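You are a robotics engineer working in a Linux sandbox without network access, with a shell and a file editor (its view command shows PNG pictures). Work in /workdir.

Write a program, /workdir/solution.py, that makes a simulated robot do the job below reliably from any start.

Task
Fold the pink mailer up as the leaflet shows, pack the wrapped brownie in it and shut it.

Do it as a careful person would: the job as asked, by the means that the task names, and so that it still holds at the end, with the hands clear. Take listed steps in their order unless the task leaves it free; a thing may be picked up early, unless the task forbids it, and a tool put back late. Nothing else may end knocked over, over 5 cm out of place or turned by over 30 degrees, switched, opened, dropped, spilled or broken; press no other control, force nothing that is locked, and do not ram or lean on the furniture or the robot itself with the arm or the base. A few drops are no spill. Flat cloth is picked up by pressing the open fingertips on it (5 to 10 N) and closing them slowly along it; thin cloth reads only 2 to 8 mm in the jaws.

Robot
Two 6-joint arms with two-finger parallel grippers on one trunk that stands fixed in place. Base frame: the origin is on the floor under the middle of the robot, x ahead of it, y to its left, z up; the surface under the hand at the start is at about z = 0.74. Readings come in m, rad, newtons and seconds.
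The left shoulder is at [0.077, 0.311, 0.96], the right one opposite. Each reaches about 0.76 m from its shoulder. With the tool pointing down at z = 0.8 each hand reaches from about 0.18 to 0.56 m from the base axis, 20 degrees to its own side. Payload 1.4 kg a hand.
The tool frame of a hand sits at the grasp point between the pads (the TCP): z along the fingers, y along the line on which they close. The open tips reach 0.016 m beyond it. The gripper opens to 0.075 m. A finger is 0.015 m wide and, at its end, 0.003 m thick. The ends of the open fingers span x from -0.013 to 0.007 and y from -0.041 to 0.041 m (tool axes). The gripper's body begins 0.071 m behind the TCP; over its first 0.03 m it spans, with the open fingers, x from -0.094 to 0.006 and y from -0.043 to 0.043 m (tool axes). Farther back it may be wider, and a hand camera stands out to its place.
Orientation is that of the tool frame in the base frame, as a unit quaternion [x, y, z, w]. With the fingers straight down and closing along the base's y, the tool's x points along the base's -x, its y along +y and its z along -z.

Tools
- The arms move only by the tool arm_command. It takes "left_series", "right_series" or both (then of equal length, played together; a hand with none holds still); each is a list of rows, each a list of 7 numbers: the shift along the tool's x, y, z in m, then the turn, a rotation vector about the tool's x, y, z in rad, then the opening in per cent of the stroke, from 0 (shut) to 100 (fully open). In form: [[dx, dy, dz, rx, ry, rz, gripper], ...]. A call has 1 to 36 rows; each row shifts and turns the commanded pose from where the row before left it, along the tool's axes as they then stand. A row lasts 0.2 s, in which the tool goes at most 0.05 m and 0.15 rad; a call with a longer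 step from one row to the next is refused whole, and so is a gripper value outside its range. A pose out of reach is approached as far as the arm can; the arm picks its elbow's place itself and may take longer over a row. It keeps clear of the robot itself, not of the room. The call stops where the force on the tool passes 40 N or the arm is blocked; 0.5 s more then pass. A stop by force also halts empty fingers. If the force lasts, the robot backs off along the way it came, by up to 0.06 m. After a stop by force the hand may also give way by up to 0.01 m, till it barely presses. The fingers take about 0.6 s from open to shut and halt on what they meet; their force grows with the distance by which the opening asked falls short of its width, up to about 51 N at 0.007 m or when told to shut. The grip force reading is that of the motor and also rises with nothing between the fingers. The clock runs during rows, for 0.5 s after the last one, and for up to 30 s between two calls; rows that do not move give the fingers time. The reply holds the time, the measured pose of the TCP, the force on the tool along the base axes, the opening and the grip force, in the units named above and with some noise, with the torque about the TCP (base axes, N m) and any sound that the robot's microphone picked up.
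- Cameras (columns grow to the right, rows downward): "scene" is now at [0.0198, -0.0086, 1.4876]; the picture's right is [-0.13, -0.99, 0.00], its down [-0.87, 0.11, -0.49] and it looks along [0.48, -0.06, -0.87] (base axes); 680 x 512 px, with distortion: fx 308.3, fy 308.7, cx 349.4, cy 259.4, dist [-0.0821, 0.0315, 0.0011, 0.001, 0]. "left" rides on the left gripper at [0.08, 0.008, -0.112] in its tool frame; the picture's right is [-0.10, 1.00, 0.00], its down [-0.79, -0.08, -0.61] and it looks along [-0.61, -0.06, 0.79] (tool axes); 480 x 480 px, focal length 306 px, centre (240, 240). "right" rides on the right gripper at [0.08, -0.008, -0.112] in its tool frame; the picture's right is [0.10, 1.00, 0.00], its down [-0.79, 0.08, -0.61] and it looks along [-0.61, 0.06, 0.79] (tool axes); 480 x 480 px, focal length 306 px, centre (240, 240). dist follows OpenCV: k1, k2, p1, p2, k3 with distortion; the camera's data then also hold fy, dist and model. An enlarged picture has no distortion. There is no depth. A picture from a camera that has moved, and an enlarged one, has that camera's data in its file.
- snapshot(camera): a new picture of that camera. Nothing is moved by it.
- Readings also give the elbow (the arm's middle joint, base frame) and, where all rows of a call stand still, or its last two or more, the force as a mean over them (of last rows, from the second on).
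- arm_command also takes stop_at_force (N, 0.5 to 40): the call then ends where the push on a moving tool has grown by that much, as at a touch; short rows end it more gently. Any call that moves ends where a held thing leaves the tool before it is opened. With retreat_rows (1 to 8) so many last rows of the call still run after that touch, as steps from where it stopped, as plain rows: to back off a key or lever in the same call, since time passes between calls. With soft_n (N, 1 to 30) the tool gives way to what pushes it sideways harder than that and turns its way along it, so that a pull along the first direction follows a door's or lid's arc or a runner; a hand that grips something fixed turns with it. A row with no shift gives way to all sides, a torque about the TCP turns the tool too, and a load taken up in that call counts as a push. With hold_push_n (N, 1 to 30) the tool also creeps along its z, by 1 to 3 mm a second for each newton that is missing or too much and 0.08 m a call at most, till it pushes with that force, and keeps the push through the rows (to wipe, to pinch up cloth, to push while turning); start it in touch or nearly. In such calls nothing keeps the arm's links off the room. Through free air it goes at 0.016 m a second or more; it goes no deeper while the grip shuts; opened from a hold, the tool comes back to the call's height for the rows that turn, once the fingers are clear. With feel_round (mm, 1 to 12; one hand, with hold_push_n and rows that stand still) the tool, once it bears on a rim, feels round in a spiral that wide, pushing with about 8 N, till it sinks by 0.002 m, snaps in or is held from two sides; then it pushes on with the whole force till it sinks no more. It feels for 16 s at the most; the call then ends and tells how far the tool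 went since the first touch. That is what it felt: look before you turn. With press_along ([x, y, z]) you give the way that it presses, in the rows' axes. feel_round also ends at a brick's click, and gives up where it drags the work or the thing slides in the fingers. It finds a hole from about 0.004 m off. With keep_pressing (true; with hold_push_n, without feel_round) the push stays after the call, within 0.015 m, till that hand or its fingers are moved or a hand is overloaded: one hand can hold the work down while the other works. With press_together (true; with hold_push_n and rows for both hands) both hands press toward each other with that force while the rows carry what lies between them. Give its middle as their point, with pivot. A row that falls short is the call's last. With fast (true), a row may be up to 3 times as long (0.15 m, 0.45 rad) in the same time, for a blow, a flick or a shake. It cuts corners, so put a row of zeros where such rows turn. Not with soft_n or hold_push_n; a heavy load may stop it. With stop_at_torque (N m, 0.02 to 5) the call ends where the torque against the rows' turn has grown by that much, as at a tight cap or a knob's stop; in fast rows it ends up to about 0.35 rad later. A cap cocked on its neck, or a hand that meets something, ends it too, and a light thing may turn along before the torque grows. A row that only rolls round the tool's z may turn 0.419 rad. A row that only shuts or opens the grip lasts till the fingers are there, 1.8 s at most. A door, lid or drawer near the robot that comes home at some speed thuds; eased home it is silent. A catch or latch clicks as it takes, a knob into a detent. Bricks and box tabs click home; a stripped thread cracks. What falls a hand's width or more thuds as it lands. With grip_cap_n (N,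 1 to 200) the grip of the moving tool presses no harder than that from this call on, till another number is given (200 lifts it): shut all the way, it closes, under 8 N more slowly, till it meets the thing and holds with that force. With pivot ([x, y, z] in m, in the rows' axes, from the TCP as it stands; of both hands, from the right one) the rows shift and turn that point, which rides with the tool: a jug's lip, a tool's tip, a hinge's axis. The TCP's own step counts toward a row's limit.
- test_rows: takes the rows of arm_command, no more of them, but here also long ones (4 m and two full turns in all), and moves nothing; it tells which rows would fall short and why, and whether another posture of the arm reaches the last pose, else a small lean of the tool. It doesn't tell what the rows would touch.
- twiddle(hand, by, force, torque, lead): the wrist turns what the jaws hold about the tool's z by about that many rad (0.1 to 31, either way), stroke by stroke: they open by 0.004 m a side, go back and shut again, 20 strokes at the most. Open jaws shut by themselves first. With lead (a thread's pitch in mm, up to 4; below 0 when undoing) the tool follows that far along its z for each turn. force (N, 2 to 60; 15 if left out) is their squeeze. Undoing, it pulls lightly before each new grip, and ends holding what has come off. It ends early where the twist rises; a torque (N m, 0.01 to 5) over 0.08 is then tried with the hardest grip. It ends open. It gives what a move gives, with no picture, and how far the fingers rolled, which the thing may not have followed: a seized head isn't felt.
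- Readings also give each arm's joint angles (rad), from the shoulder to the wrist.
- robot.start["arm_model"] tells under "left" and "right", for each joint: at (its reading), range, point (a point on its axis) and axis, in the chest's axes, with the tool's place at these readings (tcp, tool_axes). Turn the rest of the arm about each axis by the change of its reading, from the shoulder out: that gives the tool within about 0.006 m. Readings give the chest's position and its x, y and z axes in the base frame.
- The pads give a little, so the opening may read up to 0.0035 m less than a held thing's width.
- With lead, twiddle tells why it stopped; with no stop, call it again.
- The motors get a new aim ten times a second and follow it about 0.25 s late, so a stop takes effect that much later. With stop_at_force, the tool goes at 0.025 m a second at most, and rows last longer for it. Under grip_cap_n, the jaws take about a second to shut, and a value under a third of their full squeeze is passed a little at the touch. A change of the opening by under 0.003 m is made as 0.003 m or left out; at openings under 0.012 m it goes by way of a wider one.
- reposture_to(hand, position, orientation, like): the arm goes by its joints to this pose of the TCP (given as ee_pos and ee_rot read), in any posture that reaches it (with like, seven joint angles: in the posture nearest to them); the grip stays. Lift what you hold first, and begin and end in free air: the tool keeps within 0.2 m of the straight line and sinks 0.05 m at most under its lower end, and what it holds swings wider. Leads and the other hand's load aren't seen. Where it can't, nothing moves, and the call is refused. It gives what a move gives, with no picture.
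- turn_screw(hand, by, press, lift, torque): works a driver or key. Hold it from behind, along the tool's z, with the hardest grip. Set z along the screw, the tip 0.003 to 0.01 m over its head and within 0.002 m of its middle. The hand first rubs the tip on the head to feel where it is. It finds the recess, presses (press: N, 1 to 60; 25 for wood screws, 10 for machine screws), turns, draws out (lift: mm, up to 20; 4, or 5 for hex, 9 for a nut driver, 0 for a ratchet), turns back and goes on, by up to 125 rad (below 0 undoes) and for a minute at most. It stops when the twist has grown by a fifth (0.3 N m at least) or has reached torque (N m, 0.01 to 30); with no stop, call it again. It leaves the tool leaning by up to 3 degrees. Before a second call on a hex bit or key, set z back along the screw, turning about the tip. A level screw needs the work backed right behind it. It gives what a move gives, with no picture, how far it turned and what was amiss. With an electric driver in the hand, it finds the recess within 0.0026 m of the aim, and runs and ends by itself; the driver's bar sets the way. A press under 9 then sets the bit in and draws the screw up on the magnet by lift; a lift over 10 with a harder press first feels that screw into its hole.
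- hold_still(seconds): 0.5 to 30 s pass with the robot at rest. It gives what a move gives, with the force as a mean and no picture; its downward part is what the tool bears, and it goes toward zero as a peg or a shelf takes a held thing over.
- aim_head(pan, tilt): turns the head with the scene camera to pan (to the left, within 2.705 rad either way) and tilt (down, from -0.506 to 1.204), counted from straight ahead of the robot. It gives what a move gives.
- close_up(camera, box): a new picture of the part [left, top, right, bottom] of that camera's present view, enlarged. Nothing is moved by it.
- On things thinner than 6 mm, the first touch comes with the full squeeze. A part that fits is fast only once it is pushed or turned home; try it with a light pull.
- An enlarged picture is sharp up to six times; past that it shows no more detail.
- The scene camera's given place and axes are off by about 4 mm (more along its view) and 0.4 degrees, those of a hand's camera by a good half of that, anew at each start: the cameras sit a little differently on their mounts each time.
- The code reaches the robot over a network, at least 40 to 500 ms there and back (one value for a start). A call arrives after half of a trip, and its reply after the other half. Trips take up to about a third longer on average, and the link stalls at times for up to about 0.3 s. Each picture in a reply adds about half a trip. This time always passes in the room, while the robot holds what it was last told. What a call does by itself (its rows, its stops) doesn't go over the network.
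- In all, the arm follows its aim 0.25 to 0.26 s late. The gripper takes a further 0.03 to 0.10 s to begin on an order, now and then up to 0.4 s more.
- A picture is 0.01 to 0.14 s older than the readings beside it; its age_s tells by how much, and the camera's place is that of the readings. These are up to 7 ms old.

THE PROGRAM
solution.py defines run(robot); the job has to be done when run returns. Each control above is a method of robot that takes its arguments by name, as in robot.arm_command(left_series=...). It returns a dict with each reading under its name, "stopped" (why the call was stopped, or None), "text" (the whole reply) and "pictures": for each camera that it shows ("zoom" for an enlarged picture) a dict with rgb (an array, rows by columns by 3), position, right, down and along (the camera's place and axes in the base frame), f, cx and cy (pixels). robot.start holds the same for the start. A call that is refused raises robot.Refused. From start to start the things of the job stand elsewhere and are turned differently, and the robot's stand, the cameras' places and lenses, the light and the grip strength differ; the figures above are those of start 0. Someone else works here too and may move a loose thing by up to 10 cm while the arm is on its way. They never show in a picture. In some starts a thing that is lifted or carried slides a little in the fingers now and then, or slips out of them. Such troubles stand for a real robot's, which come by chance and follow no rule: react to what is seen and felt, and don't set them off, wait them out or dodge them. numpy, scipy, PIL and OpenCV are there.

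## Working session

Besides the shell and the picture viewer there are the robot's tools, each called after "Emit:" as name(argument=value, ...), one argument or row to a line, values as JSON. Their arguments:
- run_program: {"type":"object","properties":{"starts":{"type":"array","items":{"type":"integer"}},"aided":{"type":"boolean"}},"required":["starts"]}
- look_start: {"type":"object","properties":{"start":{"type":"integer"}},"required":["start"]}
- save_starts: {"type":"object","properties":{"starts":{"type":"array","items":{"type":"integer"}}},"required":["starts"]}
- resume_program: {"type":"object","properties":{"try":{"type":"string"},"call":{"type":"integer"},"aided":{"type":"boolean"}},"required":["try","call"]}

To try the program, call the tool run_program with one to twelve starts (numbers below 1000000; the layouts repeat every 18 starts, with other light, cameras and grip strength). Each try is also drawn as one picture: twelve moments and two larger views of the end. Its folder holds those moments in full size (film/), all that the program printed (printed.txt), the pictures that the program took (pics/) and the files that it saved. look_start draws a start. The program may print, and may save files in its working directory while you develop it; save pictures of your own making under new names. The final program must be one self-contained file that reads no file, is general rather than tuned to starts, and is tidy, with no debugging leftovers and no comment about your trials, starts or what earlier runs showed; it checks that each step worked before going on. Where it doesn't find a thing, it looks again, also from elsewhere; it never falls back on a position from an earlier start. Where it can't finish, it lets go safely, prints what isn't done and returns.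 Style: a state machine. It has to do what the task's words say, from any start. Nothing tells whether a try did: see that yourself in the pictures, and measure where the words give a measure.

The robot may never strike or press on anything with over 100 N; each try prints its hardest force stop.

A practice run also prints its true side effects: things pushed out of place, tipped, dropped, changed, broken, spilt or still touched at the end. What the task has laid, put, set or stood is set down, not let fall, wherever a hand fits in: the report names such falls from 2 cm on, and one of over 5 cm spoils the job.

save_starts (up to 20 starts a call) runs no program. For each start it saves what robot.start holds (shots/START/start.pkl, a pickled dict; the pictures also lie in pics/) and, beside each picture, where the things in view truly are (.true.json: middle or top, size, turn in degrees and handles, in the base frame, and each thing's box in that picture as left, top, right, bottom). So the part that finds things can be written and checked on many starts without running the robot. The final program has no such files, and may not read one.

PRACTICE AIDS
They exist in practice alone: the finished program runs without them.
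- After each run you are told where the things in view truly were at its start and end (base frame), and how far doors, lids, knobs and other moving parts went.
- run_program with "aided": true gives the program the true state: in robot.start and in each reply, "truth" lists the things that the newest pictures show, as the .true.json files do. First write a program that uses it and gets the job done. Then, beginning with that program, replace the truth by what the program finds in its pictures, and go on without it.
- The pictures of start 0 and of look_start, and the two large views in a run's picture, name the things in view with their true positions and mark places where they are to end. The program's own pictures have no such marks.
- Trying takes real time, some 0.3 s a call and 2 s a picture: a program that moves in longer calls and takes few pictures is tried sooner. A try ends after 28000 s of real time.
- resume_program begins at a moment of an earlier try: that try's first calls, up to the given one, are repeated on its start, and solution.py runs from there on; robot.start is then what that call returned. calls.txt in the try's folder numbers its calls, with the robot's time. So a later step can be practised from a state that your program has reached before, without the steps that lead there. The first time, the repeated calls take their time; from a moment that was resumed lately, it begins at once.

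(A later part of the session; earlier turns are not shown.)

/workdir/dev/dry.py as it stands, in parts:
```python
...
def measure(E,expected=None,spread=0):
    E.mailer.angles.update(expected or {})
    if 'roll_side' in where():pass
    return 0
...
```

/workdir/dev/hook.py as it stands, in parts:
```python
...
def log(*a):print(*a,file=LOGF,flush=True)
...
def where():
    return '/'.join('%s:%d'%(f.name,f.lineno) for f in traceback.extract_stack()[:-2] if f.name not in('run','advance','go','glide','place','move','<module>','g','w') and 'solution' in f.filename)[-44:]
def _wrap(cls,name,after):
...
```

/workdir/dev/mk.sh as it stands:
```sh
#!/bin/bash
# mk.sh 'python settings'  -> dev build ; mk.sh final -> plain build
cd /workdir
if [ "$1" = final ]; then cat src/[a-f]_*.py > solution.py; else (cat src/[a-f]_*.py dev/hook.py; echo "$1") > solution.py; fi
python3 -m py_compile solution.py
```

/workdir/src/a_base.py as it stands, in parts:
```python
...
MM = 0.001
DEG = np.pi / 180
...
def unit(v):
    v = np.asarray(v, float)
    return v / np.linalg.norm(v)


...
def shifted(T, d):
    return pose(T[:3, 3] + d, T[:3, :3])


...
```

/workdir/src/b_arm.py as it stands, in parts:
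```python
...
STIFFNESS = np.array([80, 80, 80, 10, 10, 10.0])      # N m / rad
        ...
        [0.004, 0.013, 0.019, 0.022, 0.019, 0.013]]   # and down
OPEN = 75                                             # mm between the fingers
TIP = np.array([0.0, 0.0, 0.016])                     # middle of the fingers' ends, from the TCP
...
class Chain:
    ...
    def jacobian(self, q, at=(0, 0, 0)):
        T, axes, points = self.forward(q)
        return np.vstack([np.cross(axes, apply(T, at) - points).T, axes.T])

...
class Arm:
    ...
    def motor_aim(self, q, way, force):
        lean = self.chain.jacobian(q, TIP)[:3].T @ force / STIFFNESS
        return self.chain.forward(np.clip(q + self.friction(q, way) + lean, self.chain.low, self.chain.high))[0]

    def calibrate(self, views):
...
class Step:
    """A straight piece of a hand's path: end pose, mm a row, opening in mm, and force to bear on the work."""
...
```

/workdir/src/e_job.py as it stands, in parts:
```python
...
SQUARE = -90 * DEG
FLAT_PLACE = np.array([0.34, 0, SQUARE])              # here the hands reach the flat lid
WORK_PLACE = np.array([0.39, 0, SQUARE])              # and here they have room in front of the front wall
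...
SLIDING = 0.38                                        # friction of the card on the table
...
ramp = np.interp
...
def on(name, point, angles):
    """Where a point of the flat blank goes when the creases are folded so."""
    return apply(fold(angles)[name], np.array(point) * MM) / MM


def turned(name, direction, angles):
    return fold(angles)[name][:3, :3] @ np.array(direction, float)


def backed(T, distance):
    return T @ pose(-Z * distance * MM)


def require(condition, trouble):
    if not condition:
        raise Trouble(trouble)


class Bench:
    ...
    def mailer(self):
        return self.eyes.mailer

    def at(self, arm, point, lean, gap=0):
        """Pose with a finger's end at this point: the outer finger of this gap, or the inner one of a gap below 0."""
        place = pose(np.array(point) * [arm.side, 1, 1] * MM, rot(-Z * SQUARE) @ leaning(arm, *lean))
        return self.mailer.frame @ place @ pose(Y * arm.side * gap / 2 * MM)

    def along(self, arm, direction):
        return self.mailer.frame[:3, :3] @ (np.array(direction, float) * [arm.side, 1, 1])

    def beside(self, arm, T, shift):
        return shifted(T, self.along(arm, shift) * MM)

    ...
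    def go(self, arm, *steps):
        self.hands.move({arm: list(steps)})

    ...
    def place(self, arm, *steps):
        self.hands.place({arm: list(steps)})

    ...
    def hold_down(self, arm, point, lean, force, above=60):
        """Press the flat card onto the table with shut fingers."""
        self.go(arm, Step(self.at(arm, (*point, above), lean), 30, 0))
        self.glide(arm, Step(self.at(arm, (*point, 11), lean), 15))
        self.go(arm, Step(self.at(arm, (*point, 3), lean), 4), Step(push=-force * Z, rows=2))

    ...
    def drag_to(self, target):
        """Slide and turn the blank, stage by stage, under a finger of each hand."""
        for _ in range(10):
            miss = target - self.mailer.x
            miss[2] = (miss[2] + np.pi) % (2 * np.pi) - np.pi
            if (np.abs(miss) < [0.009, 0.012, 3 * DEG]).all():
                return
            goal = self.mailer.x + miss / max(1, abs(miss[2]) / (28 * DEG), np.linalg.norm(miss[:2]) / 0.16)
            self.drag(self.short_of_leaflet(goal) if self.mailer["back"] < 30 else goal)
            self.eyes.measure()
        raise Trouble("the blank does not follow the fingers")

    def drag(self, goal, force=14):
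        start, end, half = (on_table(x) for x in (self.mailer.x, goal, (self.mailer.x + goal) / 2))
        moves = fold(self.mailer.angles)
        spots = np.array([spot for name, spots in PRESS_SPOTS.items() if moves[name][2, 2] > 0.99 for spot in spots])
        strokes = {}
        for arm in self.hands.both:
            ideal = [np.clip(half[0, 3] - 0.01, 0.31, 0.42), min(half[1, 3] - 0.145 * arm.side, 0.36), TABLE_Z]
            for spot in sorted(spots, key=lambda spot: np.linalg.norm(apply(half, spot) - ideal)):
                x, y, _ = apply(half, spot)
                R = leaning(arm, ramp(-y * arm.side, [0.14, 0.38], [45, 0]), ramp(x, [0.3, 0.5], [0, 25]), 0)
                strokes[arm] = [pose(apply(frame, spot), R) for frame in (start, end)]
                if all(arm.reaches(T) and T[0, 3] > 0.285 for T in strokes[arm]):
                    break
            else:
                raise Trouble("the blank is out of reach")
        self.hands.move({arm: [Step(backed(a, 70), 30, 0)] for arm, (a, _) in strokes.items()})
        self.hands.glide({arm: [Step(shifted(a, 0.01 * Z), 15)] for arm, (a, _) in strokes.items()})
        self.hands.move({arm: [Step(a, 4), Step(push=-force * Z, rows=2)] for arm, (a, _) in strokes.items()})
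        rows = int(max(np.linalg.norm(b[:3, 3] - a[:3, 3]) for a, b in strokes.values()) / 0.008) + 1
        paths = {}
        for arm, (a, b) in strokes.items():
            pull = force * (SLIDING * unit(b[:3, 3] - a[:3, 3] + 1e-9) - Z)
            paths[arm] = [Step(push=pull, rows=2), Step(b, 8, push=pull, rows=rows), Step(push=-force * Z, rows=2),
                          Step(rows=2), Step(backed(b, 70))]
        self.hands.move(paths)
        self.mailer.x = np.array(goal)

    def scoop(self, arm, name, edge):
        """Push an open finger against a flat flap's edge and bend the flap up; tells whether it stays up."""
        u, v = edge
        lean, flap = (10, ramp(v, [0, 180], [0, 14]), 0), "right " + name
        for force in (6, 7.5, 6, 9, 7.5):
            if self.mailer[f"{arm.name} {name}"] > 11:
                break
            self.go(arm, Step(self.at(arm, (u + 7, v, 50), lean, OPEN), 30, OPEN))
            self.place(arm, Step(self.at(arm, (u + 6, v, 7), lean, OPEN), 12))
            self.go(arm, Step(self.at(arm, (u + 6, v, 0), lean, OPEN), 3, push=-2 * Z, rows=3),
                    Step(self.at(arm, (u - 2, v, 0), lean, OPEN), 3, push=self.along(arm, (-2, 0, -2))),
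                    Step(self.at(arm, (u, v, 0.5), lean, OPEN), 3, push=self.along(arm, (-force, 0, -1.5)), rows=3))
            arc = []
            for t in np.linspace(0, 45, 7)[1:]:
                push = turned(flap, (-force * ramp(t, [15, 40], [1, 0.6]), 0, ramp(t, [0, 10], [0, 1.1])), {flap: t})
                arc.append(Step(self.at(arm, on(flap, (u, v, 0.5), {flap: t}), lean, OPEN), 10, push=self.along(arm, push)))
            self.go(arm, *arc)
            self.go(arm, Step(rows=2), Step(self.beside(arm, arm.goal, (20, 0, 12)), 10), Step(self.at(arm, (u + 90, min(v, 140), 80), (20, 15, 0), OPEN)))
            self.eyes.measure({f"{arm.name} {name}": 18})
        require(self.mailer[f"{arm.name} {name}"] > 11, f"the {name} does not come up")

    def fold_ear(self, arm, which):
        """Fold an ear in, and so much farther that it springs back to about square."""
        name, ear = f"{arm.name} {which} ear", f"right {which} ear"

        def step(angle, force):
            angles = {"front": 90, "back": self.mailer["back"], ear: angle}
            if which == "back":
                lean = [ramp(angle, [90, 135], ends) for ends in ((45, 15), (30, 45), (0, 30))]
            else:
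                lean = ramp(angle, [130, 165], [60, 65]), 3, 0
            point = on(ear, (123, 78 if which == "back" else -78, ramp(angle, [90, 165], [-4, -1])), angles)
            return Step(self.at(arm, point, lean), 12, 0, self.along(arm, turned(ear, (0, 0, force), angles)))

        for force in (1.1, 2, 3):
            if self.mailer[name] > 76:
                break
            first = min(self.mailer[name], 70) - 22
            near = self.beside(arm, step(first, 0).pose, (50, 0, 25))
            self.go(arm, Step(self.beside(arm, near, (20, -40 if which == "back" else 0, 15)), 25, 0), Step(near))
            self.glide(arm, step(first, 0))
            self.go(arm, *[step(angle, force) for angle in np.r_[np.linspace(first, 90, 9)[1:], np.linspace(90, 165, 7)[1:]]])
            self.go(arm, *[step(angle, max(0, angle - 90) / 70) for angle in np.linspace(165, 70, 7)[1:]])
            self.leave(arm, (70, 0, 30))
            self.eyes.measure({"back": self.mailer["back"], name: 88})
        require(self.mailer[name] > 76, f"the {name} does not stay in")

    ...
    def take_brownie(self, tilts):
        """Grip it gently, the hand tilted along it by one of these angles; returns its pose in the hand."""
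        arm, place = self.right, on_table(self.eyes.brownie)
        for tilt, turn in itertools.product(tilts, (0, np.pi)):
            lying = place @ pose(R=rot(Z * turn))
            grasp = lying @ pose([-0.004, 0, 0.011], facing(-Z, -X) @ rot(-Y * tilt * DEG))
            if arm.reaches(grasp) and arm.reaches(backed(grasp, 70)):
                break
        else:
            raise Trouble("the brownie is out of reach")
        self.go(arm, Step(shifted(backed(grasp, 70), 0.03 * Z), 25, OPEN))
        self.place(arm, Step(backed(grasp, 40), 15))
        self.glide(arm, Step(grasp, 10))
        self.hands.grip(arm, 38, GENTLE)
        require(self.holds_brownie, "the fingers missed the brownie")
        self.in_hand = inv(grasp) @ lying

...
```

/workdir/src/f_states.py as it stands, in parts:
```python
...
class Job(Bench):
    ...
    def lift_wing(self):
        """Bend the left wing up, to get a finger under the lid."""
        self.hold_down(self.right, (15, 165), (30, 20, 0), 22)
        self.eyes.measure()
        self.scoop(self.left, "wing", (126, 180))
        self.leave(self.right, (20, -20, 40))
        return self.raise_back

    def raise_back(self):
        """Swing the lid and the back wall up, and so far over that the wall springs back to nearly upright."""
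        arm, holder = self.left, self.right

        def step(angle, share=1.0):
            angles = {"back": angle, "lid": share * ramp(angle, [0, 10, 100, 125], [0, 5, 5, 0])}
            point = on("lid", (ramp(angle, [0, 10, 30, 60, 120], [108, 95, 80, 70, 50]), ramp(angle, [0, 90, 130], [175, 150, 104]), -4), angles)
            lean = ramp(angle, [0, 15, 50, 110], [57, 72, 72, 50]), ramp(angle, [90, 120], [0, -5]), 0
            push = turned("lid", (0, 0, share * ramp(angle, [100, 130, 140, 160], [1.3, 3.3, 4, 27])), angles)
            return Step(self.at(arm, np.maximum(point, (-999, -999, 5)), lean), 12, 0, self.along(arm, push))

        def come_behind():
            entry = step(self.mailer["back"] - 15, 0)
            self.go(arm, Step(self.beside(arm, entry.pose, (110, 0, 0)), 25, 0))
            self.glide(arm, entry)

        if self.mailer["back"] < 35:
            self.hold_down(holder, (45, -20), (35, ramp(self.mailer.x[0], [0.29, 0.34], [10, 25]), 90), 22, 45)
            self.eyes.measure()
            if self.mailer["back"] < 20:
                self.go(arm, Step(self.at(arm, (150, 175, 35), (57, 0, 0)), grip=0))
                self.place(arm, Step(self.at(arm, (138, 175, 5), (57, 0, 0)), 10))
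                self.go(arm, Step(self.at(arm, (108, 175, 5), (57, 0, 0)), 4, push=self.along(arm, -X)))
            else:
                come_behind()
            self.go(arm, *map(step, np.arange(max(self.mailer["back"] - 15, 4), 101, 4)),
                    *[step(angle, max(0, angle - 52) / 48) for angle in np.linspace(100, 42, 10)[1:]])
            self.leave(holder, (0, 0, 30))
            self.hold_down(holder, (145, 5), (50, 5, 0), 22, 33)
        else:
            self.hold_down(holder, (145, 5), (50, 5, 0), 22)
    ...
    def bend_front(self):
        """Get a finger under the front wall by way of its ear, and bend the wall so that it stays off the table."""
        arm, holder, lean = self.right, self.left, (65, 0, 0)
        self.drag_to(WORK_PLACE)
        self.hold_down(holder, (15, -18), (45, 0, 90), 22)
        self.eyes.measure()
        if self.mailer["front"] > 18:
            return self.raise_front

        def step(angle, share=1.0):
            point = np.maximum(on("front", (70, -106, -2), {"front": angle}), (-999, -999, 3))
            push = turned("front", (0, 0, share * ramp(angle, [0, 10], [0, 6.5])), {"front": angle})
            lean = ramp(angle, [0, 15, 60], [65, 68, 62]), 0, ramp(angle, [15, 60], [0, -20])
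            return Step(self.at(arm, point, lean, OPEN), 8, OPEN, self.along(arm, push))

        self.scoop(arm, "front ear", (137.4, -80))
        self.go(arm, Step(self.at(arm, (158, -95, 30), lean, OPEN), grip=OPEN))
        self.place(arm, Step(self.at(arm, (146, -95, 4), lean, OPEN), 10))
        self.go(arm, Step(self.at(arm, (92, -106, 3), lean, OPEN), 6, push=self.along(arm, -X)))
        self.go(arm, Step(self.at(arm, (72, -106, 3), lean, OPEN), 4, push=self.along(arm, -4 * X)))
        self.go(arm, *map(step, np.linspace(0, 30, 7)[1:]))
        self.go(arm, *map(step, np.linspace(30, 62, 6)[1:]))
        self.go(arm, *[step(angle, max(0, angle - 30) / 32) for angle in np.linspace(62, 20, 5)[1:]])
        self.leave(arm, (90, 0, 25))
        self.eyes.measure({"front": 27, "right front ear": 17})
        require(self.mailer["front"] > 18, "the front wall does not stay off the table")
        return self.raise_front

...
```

```bash
cd /workdir && python3 - <<'EOF'
def sub(p,*pairs):
    s=open(p).read()
    for a,b in zip(pairs[::2],pairs[1::2]):
        assert s.count(a)==1,(a,s.count(a))
        s=s.replace(a,b)
    open(p,'w').write(s)
open('dev/ed.py','w').write('''def sub(p,*pairs):
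    import glob
    p=glob.glob('/workdir/src/%s_*.py'%p)[0] if len(p)==1 else p
    s=open(p).read()
    for a,b in zip(pairs[::2],pairs[1::2]):
        assert s.count(a)==1,(a,s.count(a))
        s=s.replace(a,b)
    open(p,'w').write(s)
''')
sub('src/b_arm.py','''        lean = self.chain.jacobian(q, TIP)[:3].T @ force / STIFFNESS
''','''        lean = self.chain.jacobian(q, TIP)[:3].T @ force / STIFFNESS
        lean *= min(1, MOST_LEAD / (np.linalg.norm(self.chain.jacobian(q)[:3] @ lean) + 1e-9))
''','''OPEN = 75  ''','''MOST_LEAD = 0.13                                      # an aim farther beyond the tool makes the robot stop as blocked
OPEN = 75  ''')
sub('src/e_job.py','''Step(shifted(backed(grasp, 70), 0.03 * Z), 25, OPEN))
        self.place(arm, Step(backed(grasp, 40), 15))''','''Step(backed(grasp, 70), 25, OPEN))
        self.place(arm, Step(backed(grasp, 40), 15))''',
'[0.009, 0.012, 3 * DEG]','[0.009, 0.015, 5.5 * DEG]',
'''            pull = force * (SLIDING * unit(b[:3, 3] - a[:3, 3] + 1e-9) - Z)
''','''            way = unit(b[:3, 3] - a[:3, 3] + 1e-9)
            pull, b = force * (SLIDING * way - Z), shifted(b, 0.004 * way)
''')
sub('src/f_states.py','self.hold_down(self.right, (15, 165), (30, 20, 0), 22)','self.hold_down(self.right, (50, 172), (12, 14, 0), 22)')
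sub('dev/hook.py',"'move','<module>','g','w')","'move','<module>','g','w','<lambda>')")
EOF
dev/mk.sh 'MAXSET=1'; cat > dev/lg.sh <<'EOF'
#!/bin/bash
# lg.sh run [from-call] [to-call]
awk -v a=${2:-0} -v b=${3:-99999} '{n=($1==">>")?$2:($1=="==")?$4:$1} n+0>0{c=n+0} c>=a&&c<=b&&!/calibrate:/' /workdir/runs/$1*/log.txt | sed -E 's/^([0-9]+) [^ ]*\/([a-z_]+:[0-9]+) /\1 \2 /' | cut -c1-200
EOF
chmod +x dev/lg.sh
```

```text
(no output)
```

Emit:
resume_program(
  try="054_start5",
  call=101,
  aided=true,
)

```text
start 5: the program ran to its end; ended at 341 s after 40 calls; force stops 0; side effects: mailer lid is still touched; picture: runs/055_start5/film.png
truly, at the start (base frame, m): pink mailer middle [0.341, 0.004, 0.741], turned -85.0 degrees; wrapped brownie middle [0.446, -0.252, 0.754], turned -179.0 degrees; pink mailer inside top [0.345, 0.005, 0.743], turned -85.0 degrees; pink mailer left outer wall middle [0.33, 0.121, 0.741], turned to -0.0 degrees (shut 90.0, open 0.0); pink mailer left wall top middle [0.327, 0.153, 0.741], turned to 0.0 degrees (shut 90.0, open 0.0); pink mailer left front ear middle [0.247, 0.106, 0.741], turned to -0.0 degrees (shut 90.0, open 0.0); pink mailer left inner wall middle [0.324, 0.185, 0.741], turned to 0.0 degrees (shut 90.0, open 0.0); pink mailer left back ear middle [0.415, 0.121, 0.741], turned to 0.0 degrees (shut 90.0, open 0.0); pink mailer front wall middle [0.256, -0.003, 0.741], turned to 0.0 degrees (shut 90.0, open 0.0); pink mailer back wall middle [0.426, 0.012, 0.741], turned to -0.0 degrees (shut 90.0, open 0.0); pink mailer left lid wing middle [0.501, 0.117, 0.741], turned to 0.0 degrees (shut 90.0, open 0.0); pink mailer lid middle [0.509, 0.02, 0.741], turned to -0.0 degrees (shut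 90.0, open 0.0); pink mailer right outer wall middle [0.351, -0.113, 0.741], turned to -0.0 degrees (shut 90.0, open 0.0); pink mailer right front ear middle [0.267, -0.113, 0.741], turned to -0.0 degrees (shut 90.0, open 0.0); pink mailer right back ear middle [0.434, -0.098, 0.741], turned to 0.0 degrees (shut 90.0, open 0.0); pink mailer right wall top middle [0.354, -0.145, 0.741], turned to 0.0 degrees (shut 90.0, open 0.0)
truly, at the end (base frame, m): pink mailer middle [0.335, 0.002, 0.742], turned -88.0 degrees; wrapped brownie middle [0.519, -0.205, 0.754], turned -90.0 degrees; pink mailer inside top [0.339, 0.002, 0.743], turned -88.0 degrees; pink mailer right lid wing middle [0.508, -0.091, 0.742], turned to 0.5 degrees (shut 90.0, open 0.0); pink mailer lid middle [0.505, 0.007, 0.741], turned to 0.1 degrees (shut 90.0, open 0.0); pink mailer tuck flap middle [0.585, 0.009, 0.742], turned to 0.2 degrees (shut 90.0, open 0.0); pink mailer back wall middle [0.421, 0.005, 0.741], turned to -0.1 degrees (shut 90.0, open 0.0); pink mailer right back ear middle [0.422, -0.105, 0.742], turned to 0.2 degrees (shut 90.0, open 0.0); pink mailer left lid wing middle [0.503, 0.105, 0.745], turned to 10.6 degrees (shut 90.0, open 0.0); pink mailer left back ear middle [0.416, 0.114, 0.742], turned to 0.0 degrees (shut 90.0, open 0.0); pink mailer left inner wall middle [0.33, 0.184, 0.742], turned to -0.0 degrees (shut 90.0, open 0.0); pink mailer left wall top middle [0.331, 0.152, 0.742], turned to 0.4 degrees (shut 90.0, open 0.0); pink mailer right outer wall middle [0.339, -0.115, 0.741], turned to 0.0 degrees (shut 90.0, open 0.0); pink mailer left outer wall middle [0.332, 0.12, 0.742], turned to -0.0 degrees (shut 90.0, open 0.0); pink mailer right wall top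 middle [0.34, -0.148, 0.742], turned to 0.8 degrees (shut 90.0, open 0.0); pink mailer right inner wall middle [0.34, -0.179, 0.742], turned to -0.0 degrees (shut 90.0, open 0.0)
truly, parts that move: pink mailer left outer wall turns from 90 (shut) to 0 (open) degrees: -0 at the start, -0.1 to -0 on the way, -0 at the end; pink mailer left wall top turns from 90 (shut) to 0 (open) degrees: 0 at the start, 0 to 0.5 on the way, 0.4 at the end; pink mailer left front ear turns from 90 (shut) to 0 (open) degrees: -0 at the start, -0 to -0 on the way, 0 at the end; pink mailer left inner wall turns from 90 (shut) to 0 (open) degrees: 0 at the start, 0 to 0 on the way, -0 at the end; pink mailer left back ear turns from 90 (shut) to 0 (open) degrees: 0 at the start, 0 to 0 on the way, 0 at the end; pink mailer front wall turns from 90 (shut) to 0 (open) degrees: 0 at the start, 0 to 0.1 on the way, 0.1 at the end; pink mailer back wall turns from 90 (shut) to 0 (open) degrees: -0 at the start, -0.1 to -0 on the way, -0.1 at the end; pink mailer left lid wing turns from 90 (shut) to 0 (open) degrees: 0 at the start, 0 to 31.4 on the way, 10.6 at the end
lift_wing: the wing does not come up
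lift_wing@101 recover@141 141
```

```bash
cd /workdir && dev/lg.sh 055 | head -50; cat dev/mont.py dev/film.py; ls runs/055_start5
```

```text
restored /workdir/state/lift_wing_101_251.8_248693346791.pkl 0.0214
== lift_wing call 101 t 252.0
102 hold_down:936 R(49,173,59) m(-1,1,-1) g0 box(335,2,742,-88,0) brownie(519,-205,754,-90,0) 
103 hold_down:937 R(50,173,11) m(0,1,-0) g0 
104 hold_down:938 R(53,169,-1) m(3,-3,-4) g0 
105 SEE lift_wing:1283/measure:794 [337.1  -0.2 -88.6] err[ 2.1 -2.2 -0.6] met0.98 wr0.00 
106 scoop:1030 L(-100,173,52) m(-4,-7,-4) g75 
107 scoop:1031 L(-97,180,13) m(-2,-0,-1) g75 
108 scoop:1031 L(-96,180,12) m(-1,0,-1) g75 
109 scoop:1031 L(-96,180,12) m(-1,0,-2) g75 
110 scoop:1031 L(-96,180,12) m(-1,0,-1) g75 
111 scoop:1032 L(-84,178,9) m(5,-2,2) g75 
112 scoop:1039 L(-59,181,39) m(16,1,-3) g75 
113 scoop:1040 L(-183,142,94) m(-2,2,1) g75 
114 SEE ng:1284/scoop:1041/measure:794 [337.1  -0.3 -88.6] err[ 2.1 -2.3 -0.6] met0.98 wr0.00 LW-0/0
115 scoop:1030 L(-93,180,56) m(3,0,-1) g75 
116 scoop:1031 L(-95,180,14) m(0,-0,1) g75 
117 scoop:1032 L(-84,178,9) m(5,-2,2) g75 
118 scoop:1039 L(-56,179,38) m(19,-1,-4) g75 
119 scoop:1040 L(-183,141,94) m(-2,1,1) g75 
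120 SEE ng:1284/scoop:1041/measure:794 [337.2  -0.2 -88.6] err[ 2.2 -2.2 -0.6] met0.98 wr0.00 LW-0/0
121 scoop:1030 L(-93,182,57) m(3,2,0) g75 
122 scoop:1031 L(-95,179,14) m(-0,-1,0) g75 
123 scoop:1032 L(-84,178,9) m(5,-2,2) g75 
124 scoop:1039 L(-61,181,39) m(15,1,-3) g75 
125 scoop:1040 L(-183,142,94) m(-2,2,1) g75 
126 SEE ng:1284/scoop:1041/measure:794 [337.3  -0.3 -88.6] err[ 2.3 -2.3 -0.6] met0.98 wr0.00 LW-0/0
127 scoop:1030 L(-93,180,54) m(3,-0,-3) g75 
128 scoop:1031 L(-97,180,13) m(-1,0,-0) g75 
129 scoop:1031 L(-96,180,12) m(-1,-0,-1) g75 
130 scoop:1031 L(-96,180,12) m(-1,-0,-1) g75 
131 scoop:1031 L(-97,180,12) m(-2,-0,-2) g75 
132 scoop:1032 L(-83,178,9) m(6,-2,2) g75 
133 scoop:1039 L(-83,179,26) m(-8,-1,-16) g75 LW=21
134 scoop:1040 L(-183,142,95) m(-2,2,2) g75 LW=4
135 SEE ng:1284/scoop:1041/measure:794 [337.2  -0.3 -88.6] err[ 2.2 -2.3 -0.6] met0.98 wr0.00 LW4/4
136 scoop:1030 L(-93,180,55) m(3,0,-1) g75 
137 scoop:1031 L(-95,180,14) m(0,0,1) g75 
138 scoop:1032 L(-83,177,9) m(6,-3,2) g75 
139 scoop:1039 L(-80,178,31) m(-4,-2,-11) g75 LW=31
140 scoop:1040 L(-183,142,96) m(-3,2,3) g75 LW=11
141 SEE ng:1284/scoop:1041/measure:794 [337.2  -0.3 -88.6] err[ 2.2 -2.3 -0.6] met0.98 wr0.00 LW10/11
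!! SETBACK 141
import cv2,numpy as np,sys
def mont(ims,cols):
    h=max(i.shape[0] for i in ims);w=max(i.shape[1] for i in ims)
    rows=(len(ims)+cols-1)//cols
    M=np.zeros((rows*h,cols*w,3),np.uint8)
    for k,i in enumerate(ims):
        M[k//cols*h:k//cols*h+i.shape[0],k%cols*w:k%cols*w+i.shape[1]]=i
    return M
import sys,glob;sys.path.insert(0,'/workdir/dev')
from mont import *
d=sys.argv[1] if len(sys.argv)>1 and sys.argv[1]!='-' else sorted(glob.glob('/workdir/runs/*'))[-1]
f=sorted(glob.glob(d+'/film/*'));seen={}
for x in f:seen[x.split('_')[-1]]=x
f=list(seen.values())
if len(sys.argv)>2:f=eval('f[%s]'%sys.argv[2])
ims=[]
for x in f:
    i=cv2.imread(x)[20:290,130:490];i=cv2.resize(i,(480,360));cv2.putText(i,x.split('_')[-1][:-4],(5,20),0,.6,(0,255,0),2);ims.append(i)
cv2.imwrite('/workdir/view/a.png',mont(ims,3))
calls.txt
film
film.png
log.txt
pics
printed.txt
s0105.jpg
s0114.jpg
s0120.jpg
s0126.jpg
s0135.jpg
s0141.jpg
solution.py
```

```bash
cd /workdir && python3 - <<'EOF'
exec(open('dev/ed.py').read())
sub('e','''    def scoop(self, arm, name, edge):
        """Push an open finger against a flat flap's edge and bend the flap up; tells whether it stays up."""
        u, v = edge
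        lean, flap = (10, ramp(v, [0, 180], [0, 14]), 0), "right " + name
        for force in (6, 7.5, 6, 9, 7.5):
''','''    def scoop(self, arm, name, edge, lift):
        """Push an open finger against a flat flap's edge, and bend the flap up with this force till it stays up."""
        u, v = edge
        lean, flap = (10, ramp(self.mailer.x[0] + v * MM, [0.47, 0.52], [0, 8]), 0), "right " + name
        for force in 5 + 1.5 * lift + np.array([0, 1.5, 0.5, 2.5, 1.5]):
''','ramp(t, [0, 10], [0, 1.1])','ramp(t, [0, 15], [0, lift])',
'FLAT_PLACE = np.array([0.34, 0, SQUARE]) ','FLAT_PLACE = np.array([0.33, 0, SQUARE]) ')
sub('f','"wing", (126, 180))','"wing", (126, 174), 3)','"front ear", (137.4, -80))','"front ear", (137.4, -80), 1.1)')
EOF
dev/mk.sh 'MAXSET=1'
```

```text
(no output)
```

Emit:
resume_program(
  try="054_start5",
  call=101,
  aided=true,
)

```text
start 5: the program ran to its end; ended at 344 s after 37 calls; force stops 0; side effects: mailer right side is still touched; picture: runs/056_start5/film.png
truly, at the start (base frame, m): pink mailer middle [0.341, 0.004, 0.741], turned -85.0 degrees; wrapped brownie middle [0.446, -0.252, 0.754], turned -179.0 degrees; pink mailer inside top [0.345, 0.005, 0.743], turned -85.0 degrees; pink mailer left outer wall middle [0.33, 0.121, 0.741], turned to -0.0 degrees (shut 90.0, open 0.0); pink mailer left wall top middle [0.327, 0.153, 0.741], turned to 0.0 degrees (shut 90.0, open 0.0); pink mailer left front ear middle [0.247, 0.106, 0.741], turned to -0.0 degrees (shut 90.0, open 0.0); pink mailer left inner wall middle [0.324, 0.185, 0.741], turned to 0.0 degrees (shut 90.0, open 0.0); pink mailer left back ear middle [0.415, 0.121, 0.741], turned to 0.0 degrees (shut 90.0, open 0.0);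 pink mailer front wall middle [0.256, -0.003, 0.741], turned to 0.0 degrees (shut 90.0, open 0.0); pink mailer back wall middle [0.426, 0.012, 0.741], turned to -0.0 degrees (shut 90.0, open 0.0); pink mailer left lid wing middle [0.501, 0.117, 0.741], turned to 0.0 degrees (shut 90.0, open 0.0); pink mailer lid middle [0.509, 0.02, 0.741], turned to -0.0 degrees (shut 90.0, open 0.0); pink mailer right outer wall middle [0.351, -0.113, 0.741], turned to -0.0 degrees (shut 90.0, open 0.0); pink mailer right front ear middle [0.267, -0.113, 0.741], turned to -0.0 degrees (shut 90.0, open 0.0); pink mailer right back ear middle [0.434, -0.098, 0.741], turned to 0.0 degrees (shut 90.0, open 0.0); pink mailer right wall top middle [0.354, -0.145, 0.741], turned to 0.0 degrees (shut 90.0, open 0.0)
truly, at the end (base frame, m): pink mailer middle [0.337, 0.003, 0.742], turned -89.0 degrees; wrapped brownie middle [0.519, -0.205, 0.754], turned -90.0 degrees; pink mailer inside top [0.341, 0.003, 0.743], turned -89.0 degrees; pink mailer right wall top middle [0.341, -0.147, 0.741], turned to 1.0 degrees (shut 90.0, open 0.0); pink mailer right inner wall middle [0.341, -0.179, 0.742], turned to -0.0 degrees (shut 90.0, open 0.0); pink mailer right outer wall middle [0.34, -0.114, 0.741], turned to -0.1 degrees (shut 90.0, open 0.0); pink mailer left lid wing middle [0.505, 0.101, 0.754], turned to 35.8 degrees (shut 90.0, open 0.0); pink mailer left back ear middle [0.418, 0.115, 0.742], turned to 0.0 degrees (shut 90.0, open 0.0); pink mailer right front ear middle [0.255, -0.109, 0.742], turned to 0.0 degrees (shut 90.0, open 0.0); pink mailer right back ear middle [0.424, -0.105, 0.742], turned to 0.2 degrees (shut 90.0, open 0.0); pink mailer lid middle [0.506, 0.007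, 0.742], turned to -0.0 degrees (shut 90.0, open 0.0); pink mailer back wall middle [0.423, 0.005, 0.742], turned to 0.0 degrees (shut 90.0, open 0.0); pink mailer left outer wall middle [0.334, 0.121, 0.742], turned to 0.0 degrees (shut 90.0, open 0.0); pink mailer tuck flap middle [0.586, 0.009, 0.742], turned to 0.2 degrees (shut 90.0, open 0.0); pink mailer left wall top middle [0.333, 0.153, 0.742], turned to 0.5 degrees (shut 90.0, open 0.0); pink mailer front wall middle [0.252, 0.001, 0.742], turned to 0.1 degrees (shut 90.0, open 0.0)
truly, parts that move: pink mailer left outer wall turns from 90 (shut) to 0 (open) degrees: -0 at the start, -0 to -0 on the way, 0 at the end; pink mailer left wall top turns from 90 (shut) to 0 (open) degrees: 0 at the start, 0 to 0.5 on the way, 0.5 at the end; pink mailer left front ear turns from 90 (shut) to 0 (open) degrees: -0 at the start, -0 to -0 on the way, 0 at the end; pink mailer left inner wall turns from 90 (shut) to 0 (open) degrees: 0 at the start, 0 to 0 on the way, -0 at the end; pink mailer left back ear turns from 90 (shut) to 0 (open) degrees: 0 at the start, 0 to 0 on the way, 0 at the end; pink mailer front wall turns from 90 (shut) to 0 (open) degrees: 0 at the start, 0 to 0.1 on the way, 0.1 at the end; pink mailer back wall turns from 90 (shut) to 0 (open) degrees: -0 at the start, -0.1 to -0 on the way, 0 at the end; pink mailer left lid wing turns from 90 (shut) to 0 (open) degrees: 0 at the start, 0 to 70.4 on the way, 35.8 at the end
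raise_back: the lid did not come up
lift_wing@101 raise_bac@121 recover@138 138
```

```bash
cd /workdir && dev/lg.sh 056 | head -50; python3 - <<'EOF'
import sys,glob;sys.path.insert(0,'/workdir/dev')
from mont import *
f=sorted(glob.glob('/workdir/runs/056*/s*.jpg'))
print(f,cv2.imread(f[0]).shape)
EOF
ls runs/056*/film
```

```text
restored /workdir/state/lift_wing_101_251.8_248693346791.pkl 0.0214
== lift_wing call 101 t 252.0
102 hold_down:936 R(50,171,58) m(0,-1,-2) g0 box(335,2,742,-88,0) brownie(519,-205,754,-90,0) 
103 hold_down:937 R(49,172,10) m(-1,-0,-1) g0 
104 hold_down:938 R(52,169,-1) m(2,-3,-4) g0 
105 SEE lift_wing:1283/measure:794 [337.1  -0.2 -88.6] err[ 2.1 -2.2 -0.6] met0.98 wr0.00 
106 scoop:1030 L(-97,175,54) m(-1,1,-3) g75 
107 scoop:1031 L(-97,174,13) m(-1,-0,-1) g75 
108 scoop:1031 L(-96,174,12) m(-1,0,-2) g75 
109 scoop:1031 L(-96,174,12) m(-1,0,-1) g75 
110 scoop:1031 L(-96,174,12) m(-1,0,-2) g75 
111 scoop:1032 L(-83,172,9) m(6,-2,2) g75 
112 scoop:1039 L(-79,174,33) m(-4,0,-9) g75 LW=31
113 scoop:1040 L(-184,139,94) m(-3,-1,1) g75 LW=10
114 SEE ng:1284/scoop:1041/measure:794 [337.1  -0.3 -88.6] err[ 2.1 -2.3 -0.6] met0.99 wr0.00 LW10/10
115 scoop:1030 L(-92,180,59) m(4,6,2) g75 
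116 scoop:1031 L(-95,174,13) m(0,-0,-1) g75 
117 scoop:1032 L(-81,171,9) m(8,-3,2) g75 
118 scoop:1039 L(-52,175,40) m(23,1,-2) g75 LW=70
119 scoop:1040 L(-184,139,94) m(-3,-1,1) g75 LW=35
120 SEE ng:1284/scoop:1041/measure:794 [337.2  -0.3 -88.6] err[ 2.2 -2.3 -0.6] met0.98 wr0.00 LW34/35
121 leave:916 R(67,156,45) m(-3,4,2) g0 
== raise_back call 121 t 298.6
122 hold_down:936 R(48,-21,42) m(3,-1,-3) g0 
123 hold_down:937 R(45,-20,12) m(0,-0,1) g0 
124 hold_down:938 R(51,-27,-3) m(6,-7,-6) g0 
125 SEE raise_back:1306/measure:794 [338.4   0.6 -88.7] err[ 2.4 -2.4 -0.7] met0.96 wr0.01 
126 raise_back:1308 L(-150,174,30) m(-0,-1,-5) g0 
127 raise_back:1309 L(-139,173,3) m(-1,-2,-2) g0 
128 raise_back:1309 L(-139,174,3) m(-1,-1,-2) g0 
129 raise_back:1309 L(-139,173,3) m(-1,-2,-2) g0 
130 raise_back:1309 L(-139,174,4) m(-1,-1,-1) g0 
131 raise_back:1310 L(-105,174,5) m(3,-1,0) g0 
133 raise_back:1313 L(-75,140,69) m(1,0,-0) g0 box(337,3,741,-89,0) 
134 leave:916 R(41,-15,39) m(-5,6,6) g0 
135 hold_down:936 R(145,8,32) m(-0,3,-1) g0 
136 hold_down:937 R(144,4,11) m(-1,-1,0) g0 
137 hold_down:938 R(146,-1,-1) m(1,-6,-4) g0 
138 SEE raise_back:1320/measure:794 [339.1   0.5 -88.9] err[ 2.1 -2.5  0.1] met0.96 wr0.00 back0/0
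!! SETBACK 138
['/workdir/runs/056_start5/s0105.jpg', '/workdir/runs/056_start5/s0114.jpg', '/workdir/runs/056_start5/s0120.jpg', '/workdir/runs/056_start5/s0125.jpg', '/workdir/runs/056_start5/s0138.jpg'] (513, 680, 3)
00_252s.png
01_265s.png
02_265s.png
03_281s.png
04_281s.png
05_299s.png
06_299s.png
07_314s.png
08_314s.png
09_332s.png
10_332s.png
11_344s.png
```

```bash
cd /workdir && python3 - <<'EOF'
exec(open('dev/ed.py').read())
s=open('src/e_job.py').read()
a=s.index('    def scoop(');b=s.index('    def fold_ear(')
s=s[:a]+'''    def scoop(self, arm, name, edge, lift):
        """Push an open finger against a flat flap's edge, and bend the flap up with this force till it stays up."""
        flap, own = "right " + name, f"{arm.name} {name}"
        lean = 10, ramp(self.mailer.x[0] + edge[1] * MM, [0.47, 0.52], [0, 8]), 0

        def on_edge(angle, shift=(0, 0, 0)):
            return self.at(arm, on(flap, (*edge, 0.5), {flap: angle}) + shift, lean, OPEN)

        def push(angle, inward, upward):
            return self.along(arm, turned(flap, (-inward, 0, upward), {flap: angle}))

        for force in 5 + 1.3 * lift + np.array([0, 1.5, 0.5, 2.5, 1.5]):
            if self.mailer[own] > 9:
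                break
            now = max(self.mailer[own], 0)
            down = ramp(now, [1, 3], [-2, 0])
            self.go(arm, Step(on_edge(now, (7, 0, 45)), 30, OPEN))
            self.place(arm, Step(on_edge(now, (6, 0, 6.5)), 12))
            self.go(arm, Step(on_edge(now, (6, 0, -0.5)), 3, push=down * Z, rows=3),
                    Step(on_edge(now, (-2, 0, -0.5)), 3, push=push(now, 2, down)),
                    Step(on_edge(now), 3, push=push(now, force, 0.75 * down), rows=3))
            self.go(arm, *[Step(on_edge(t), 10, push=push(t, force * ramp(t, [15, 40], [1, 0.6]), ramp(t, [0, 15], [0, lift])))
                           for t in np.linspace(now, 45, 7)[1:]])
            self.go(arm, Step(rows=2), Step(self.beside(arm, arm.goal, (20, 0, 12)), 10),
                    Step(self.at(arm, (edge[0] + 90, min(edge[1], 140), 80), (20, 15, 0), OPEN)))
            self.eyes.measure({own: 16})
        require(self.mailer[own] > 9, f"the {name} does not come up")

'''+s[b:]
open('src/e_job.py','w').write(s)
sub('f','"wing", (126, 174), 3)','"wing", (126, 174), 3.8)',
'''        arm, holder = self.left, self.right

        def step(angle, share=1.0):
            angles = {"back": angle, "lid": share * ramp(angle, [0, 10, 100, 125], [0, 5, 5, 0])}
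            point = on("lid", (ramp(angle, [0, 10, 30, 60, 120], [108, 95, 80, 70, 50]), ramp(angle, [0, 90, 130], [175, 150, 104]), -4), angles)
''','''        arm, holder = self.left, self.right
        under = ramp(self.mailer["left wing"], [10, 15, 35], [111, 108, 84])      # how far the fingers get in under the wing

        def step(angle, share=1.0):
            angles = {"back": angle, "lid": share * ramp(angle, [0, 10, 100, 125], [0, 5, 5, 0])}
            u = ramp(angle, [0, 10, 30, 60, 120], [under, 0.65 * under + 25, 0.35 * under + 42, 70, 50])
            point = on("lid", (u, ramp(angle, [0, 90, 130], [175, 150, 104]), -4), angles)
''','Step(self.at(arm, (108, 175, 5)','Step(self.at(arm, (under, 175, 5)')
EOF
dev/mk.sh 'MAXSET=1;STOP="bend_front"'
```

```text
(no output)
```

Emit:
resume_program(
  try="056_start5",
  call=20,
  aided=true,
)

```text
start 5: the program ran to its end; ended at 38 s after 3 calls; force stops 0; side effects: none; picture: runs/057_start5/film.png
truly, at the start (base frame, m): pink mailer middle [0.341, 0.004, 0.741], turned -85.0 degrees; wrapped brownie middle [0.446, -0.252, 0.754], turned -179.0 degrees; pink mailer inside top [0.345, 0.005, 0.743], turned -85.0 degrees; pink mailer left outer wall middle [0.33, 0.121, 0.741], turned to -0.0 degrees (shut 90.0, open 0.0); pink mailer left wall top middle [0.327, 0.153, 0.741], turned to 0.0 degrees (shut 90.0, open 0.0); pink mailer left front ear middle [0.247, 0.106, 0.741], turned to -0.0 degrees (shut 90.0, open 0.0); pink mailer left inner wall middle [0.324, 0.185, 0.741], turned to 0.0 degrees (shut 90.0, open 0.0); pink mailer left back ear middle [0.415, 0.121, 0.741], turned to 0.0 degrees (shut 90.0, open 0.0); pink mailer front wall middle [0.256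, -0.003, 0.741], turned to 0.0 degrees (shut 90.0, open 0.0); pink mailer back wall middle [0.426, 0.012, 0.741], turned to -0.0 degrees (shut 90.0, open 0.0); pink mailer left lid wing middle [0.501, 0.117, 0.741], turned to 0.0 degrees (shut 90.0, open 0.0); pink mailer lid middle [0.509, 0.02, 0.741], turned to -0.0 degrees (shut 90.0, open 0.0); pink mailer right outer wall middle [0.351, -0.113, 0.741], turned to -0.0 degrees (shut 90.0, open 0.0); pink mailer right front ear middle [0.267, -0.113, 0.741], turned to -0.0 degrees (shut 90.0, open 0.0); pink mailer right back ear middle [0.434, -0.098, 0.741], turned to 0.0 degrees (shut 90.0, open 0.0); pink mailer right wall top middle [0.354, -0.145, 0.741], turned to 0.0 degrees (shut 90.0, open 0.0)
truly, at the end (base frame, m): pink mailer middle [0.341, 0.004, 0.741], turned -85.0 degrees; wrapped brownie middle [0.446, -0.252, 0.754], turned -179.0 degrees; pink mailer inside top [0.345, 0.005, 0.743], turned -85.0 degrees; pink mailer front wall middle [0.256, -0.003, 0.741], turned to 0.0 degrees (shut 90.0, open 0.0); pink mailer left front ear middle [0.247, 0.106, 0.741], turned to -0.0 degrees (shut 90.0, open 0.0); pink mailer left outer wall middle [0.33, 0.121, 0.741], turned to -0.0 degrees (shut 90.0, open 0.0); pink mailer left wall top middle [0.327, 0.153, 0.741], turned to 0.0 degrees (shut 90.0, open 0.0); pink mailer right front ear middle [0.267, -0.113, 0.741], turned to -0.0 degrees (shut 90.0, open 0.0); pink mailer left inner wall middle [0.324, 0.185, 0.741], turned to 0.0 degrees (shut 90.0, open 0.0); pink mailer left back ear middle [0.415, 0.121, 0.741], turned to 0.0 degrees (shut 90.0, open 0.0); pink mailer back wall middle [0.426, 0.012, 0.741], turned to -0.0 degrees (shut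 90.0, open 0.0); pink mailer right outer wall middle [0.351, -0.113, 0.741], turned to -0.0 degrees (shut 90.0, open 0.0); pink mailer right wall top middle [0.354, -0.145, 0.741], turned to 0.0 degrees (shut 90.0, open 0.0); pink mailer right back ear middle [0.434, -0.098, 0.741], turned to 0.0 degrees (shut 90.0, open 0.0); pink mailer right inner wall middle [0.357, -0.177, 0.741], turned to 0.0 degrees (shut 90.0, open 0.0); pink mailer left lid wing middle [0.501, 0.117, 0.741], turned to 0.0 degrees (shut 90.0, open 0.0)
truly, parts that move: pink mailer left outer wall turns from 90 (shut) to 0 (open) degrees: -0 at the start, -0 to -0 on the way, -0 at the end; pink mailer left wall top turns from 90 (shut) to 0 (open) degrees: 0 at the start, 0 to 0 on the way, 0 at the end; pink mailer left front ear turns from 90 (shut) to 0 (open) degrees: -0 at the start, -0 to -0 on the way, -0 at the end; pink mailer left inner wall turns from 90 (shut) to 0 (open) degrees: 0 at the start, 0 to 0 on the way, 0 at the end; pink mailer left back ear turns from 90 (shut) to 0 (open) degrees: 0 at the start, 0 to 0 on the way, 0 at the end; pink mailer front wall turns from 90 (shut) to 0 (open) degrees: 0 at the start, 0 to 0 on the way, 0 at the end; pink mailer back wall turns from 90 (shut) to 0 (open) degrees: -0 at the start, -0 to -0 on the way, -0 at the end; pink mailer left lid wing turns from 90 (shut) to 0 (open) degrees: 0 at the start, 0 to 0 on the way, 0 at the end
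clear_brownie: a pose was out of reach
clear_bro@24 recover@27 27
```

```bash
cd /workdir && sed -n '100,103p;120,122p' runs/056_start5/calls.txt; rm state/recover_27*; dev/mk.sh 'MAXSET=1'
```

```text
100 251.8 s arm_command
101 252.0 s close_up
102 256.1 s arm_command
103 258.3 s arm_command
120 295.5 s close_up
121 298.6 s arm_command
122 303.4 s arm_command
```

Emit:
resume_program(
  try="056_start5",
  call=121,
  aided=true,
)

```text
start 5: the program ran to its end; ended at 377 s after 26 calls; force stops 0; side effects: mailer right side is still touched; picture: runs/058_start5/film.png
truly, at the start (base frame, m): pink mailer middle [0.341, 0.004, 0.741], turned -85.0 degrees; wrapped brownie middle [0.446, -0.252, 0.754], turned -179.0 degrees; pink mailer inside top [0.345, 0.005, 0.743], turned -85.0 degrees; pink mailer left outer wall middle [0.33, 0.121, 0.741], turned to -0.0 degrees (shut 90.0, open 0.0); pink mailer left wall top middle [0.327, 0.153, 0.741], turned to 0.0 degrees (shut 90.0, open 0.0); pink mailer left front ear middle [0.247, 0.106, 0.741], turned to -0.0 degrees (shut 90.0, open 0.0); pink mailer left inner wall middle [0.324, 0.185, 0.741], turned to 0.0 degrees (shut 90.0, open 0.0); pink mailer left back ear middle [0.415, 0.121, 0.741], turned to 0.0 degrees (shut 90.0, open 0.0); pink mailer front wall middle [0.256, -0.003, 0.741], turned to 0.0 degrees (shut 90.0, open 0.0); pink mailer back wall middle [0.426, 0.012, 0.741], turned to -0.0 degrees (shut 90.0, open 0.0); pink mailer left lid wing middle [0.501, 0.117, 0.741], turned to 0.0 degrees (shut 90.0, open 0.0); pink mailer lid middle [0.509, 0.02, 0.741], turned to -0.0 degrees (shut 90.0, open 0.0); pink mailer right outer wall middle [0.351, -0.113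, 0.741], turned to -0.0 degrees (shut 90.0, open 0.0); pink mailer right front ear middle [0.267, -0.113, 0.741], turned to -0.0 degrees (shut 90.0, open 0.0); pink mailer right back ear middle [0.434, -0.098, 0.741], turned to 0.0 degrees (shut 90.0, open 0.0); pink mailer right wall top middle [0.354, -0.145, 0.741], turned to 0.0 degrees (shut 90.0, open 0.0)
truly, at the end (base frame, m): pink mailer middle [0.336, -0.029, 0.784], turned -88.0 degrees; wrapped brownie middle [0.519, -0.205, 0.754], turned -90.0 degrees; pink mailer inside top [0.34, -0.029, 0.784], turned -88.0 degrees; pink mailer right wall top middle [0.342, -0.178, 0.797], turned to 1.3 degrees (shut 90.0, open 0.0); pink mailer right inner wall middle [0.343, -0.21, 0.801], turned to -0.0 degrees (shut 90.0, open 0.0); pink mailer right outer wall middle [0.34, -0.146, 0.795], turned to -0.1 degrees (shut 90.0, open 0.0); pink mailer right back ear middle [0.413, -0.136, 0.781], turned to -14.6 degrees (shut 90.0, open 0.0); pink mailer right front ear middle [0.268, -0.137, 0.837], turned to 1.3 degrees (shut 90.0, open 0.0); pink mailer left inner wall middle [0.33, 0.152, 0.769], turned to 0.0 degrees (shut 90.0, open 0.0); pink mailer left wall top middle [0.331, 0.12, 0.772], turned to 0.4 degrees (shut 90.0, open 0.0); pink mailer right lid wing middle [0.468, -0.117, 0.846], turned to 0.4 degrees (shut 90.0, open 0.0); pink mailer left outer wall middle [0.332, 0.088, 0.774], turned to 0.2 degrees (shut 90.0, open 0.0); pink mailer left front ear middle [0.259, 0.081, 0.817], turned to -0.0 degrees (shut 90.0, open 0.0); pink mailer back wall middle [0.405, -0.027, 0.777], turned to 75.6 degrees (shut 90.0, open 0.0); pink mailer left back ear middle [0.403, 0.082, 0.763], turned to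 -10.6 degrees (shut 90.0, open 0.0); pink mailer left lid wing middle [0.452, 0.075, 0.838], turned to 34.4 degrees (shut 90.0, open 0.0)
truly, parts that move: pink mailer left outer wall turns from 90 (shut) to 0 (open) degrees: -0 at the start, -0 to 0.2 on the way, 0.2 at the end; pink mailer left wall top turns from 90 (shut) to 0 (open) degrees: 0 at the start, 0 to 0.5 on the way, 0.4 at the end; pink mailer left front ear turns from 90 (shut) to 0 (open) degrees: -0 at the start, -0 to -0 on the way, -0 at the end; pink mailer left inner wall turns from 90 (shut) to 0 (open) degrees: 0 at the start, 0 to 0 on the way, 0 at the end; pink mailer left back ear turns from 90 (shut) to 0 (open) degrees: 0 at the start, -23.4 to 0 on the way, -10.6 at the end; pink mailer front wall turns from 90 (shut) to 0 (open) degrees: 0 at the start, 0 to 0.1 on the way, 0.1 at the end; pink mailer back wall turns from 90 (shut) to 0 (open) degrees: -0 at the start, -0.1 to 148.3 on the way, 75.6 at the end; pink mailer left lid wing turns from 90 (shut) to 0 (open) degrees: 0 at the start, 0 to 70.4 on the way, 34.4 at the end
raise_back: the mailer cannot be made out
raise_bac@121 recover@147 147
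```

```bash
cd /workdir && dev/lg.sh 058 | head -50; python3 dev/film.py; ls runs/058*/film
```

```text
restored /workdir/state/raise_back_121_298.6_249176588693.pkl 0.0000
== raise_back call 121 t 298.6
122 hold_down:936 R(48,-21,42) m(3,-1,-3) g0 box(335,2,742,-88,0) brownie(519,-205,754,-90,0) LW=35
123 hold_down:937 R(45,-20,11) m(0,0,-0) g0 
124 hold_down:938 R(50,-27,-3) m(5,-7,-6) g0 
125 SEE raise_back:1315/measure:794 [338.2   0.4 -88.7] err[ 2.2 -2.6 -0.7] met0.96 wr0.01 
126 raise_back:1317 L(-152,177,29) m(-2,2,-6) g0 
127 raise_back:1318 L(-139,172,3) m(-1,-3,-2) g0 
128 raise_back:1318 L(-139,174,3) m(-1,-1,-2) g0 
129 raise_back:1318 L(-139,176,4) m(-1,1,-1) g0 
130 raise_back:1318 L(-139,173,4) m(-1,-2,-1) g0 
131 raise_back:1319 L(-84,174,5) m(1,-1,-0) g0 LW=46
133 raise_back:1322 L(-71,141,67) m(0,2,-2) g0 box(338,1,741,-90,0) back=43 LW=35
134 leave:916 R(42,-14,39) m(-4,7,6) g0 
135 hold_down:936 R(145,8,32) m(0,3,-1) g0 
136 hold_down:937 R(144,5,11) m(-1,-0,-0) g0 
137 hold_down:938 R(146,5,-1) m(1,0,-4) g0 
138 SEE raise_back:1329/measure:794 [340.5  -1.4 -90.3] err[ 2.5 -2.4 -0.3] met0.94 wr0.00 back43/43
139 raise_back:1331 L(-49,20,41) m(1,-4,5) g0 back=137 RBE=-3 LBE=-2
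140 raise_back:1332 L(-53,6,24) m(-3,-8,1) g0 back=148 RBE=-24 LBE=-23
141 raise_back:1333 L(-70,109,85) m(-1,-0,-3) g0 box(336,2,742,-89,0) back=82 RBE=-15 RT=2 LBE=-14
142 leave:916 L(-180,113,87) m(-1,4,-1) g0 
143 leave:916 R(171,11,55) m(-2,4,2) g0 box(336,-28,783,-88,28) back=76 LBE=-12
144 raise_back:1336 L(-198,0,104) m(2,0,4) g0 
145 SEE raise_back:1337/measure:794 [332.5 -31.  -87.8] err[-2.5 -2.   0.2] met0.22 wr0.01 back48/76 RBE3/-15 LBE-19/-12
147 SEE raise_back:1337/measure:798 [374.4 -26.3 -86.5] err[38.4  2.7  1.5] met0.24 wr0.05 back71/76 RBE29/-15 LBE32/-11
!! SETBACK 147
00_252s.png
01_265s.png
02_265s.png
03_281s.png
04_299s.png
05_314s.png
06_314s.png
07_334s.png
08_354s.png
09_376s.png
10_376s.png
11_377s.png
```

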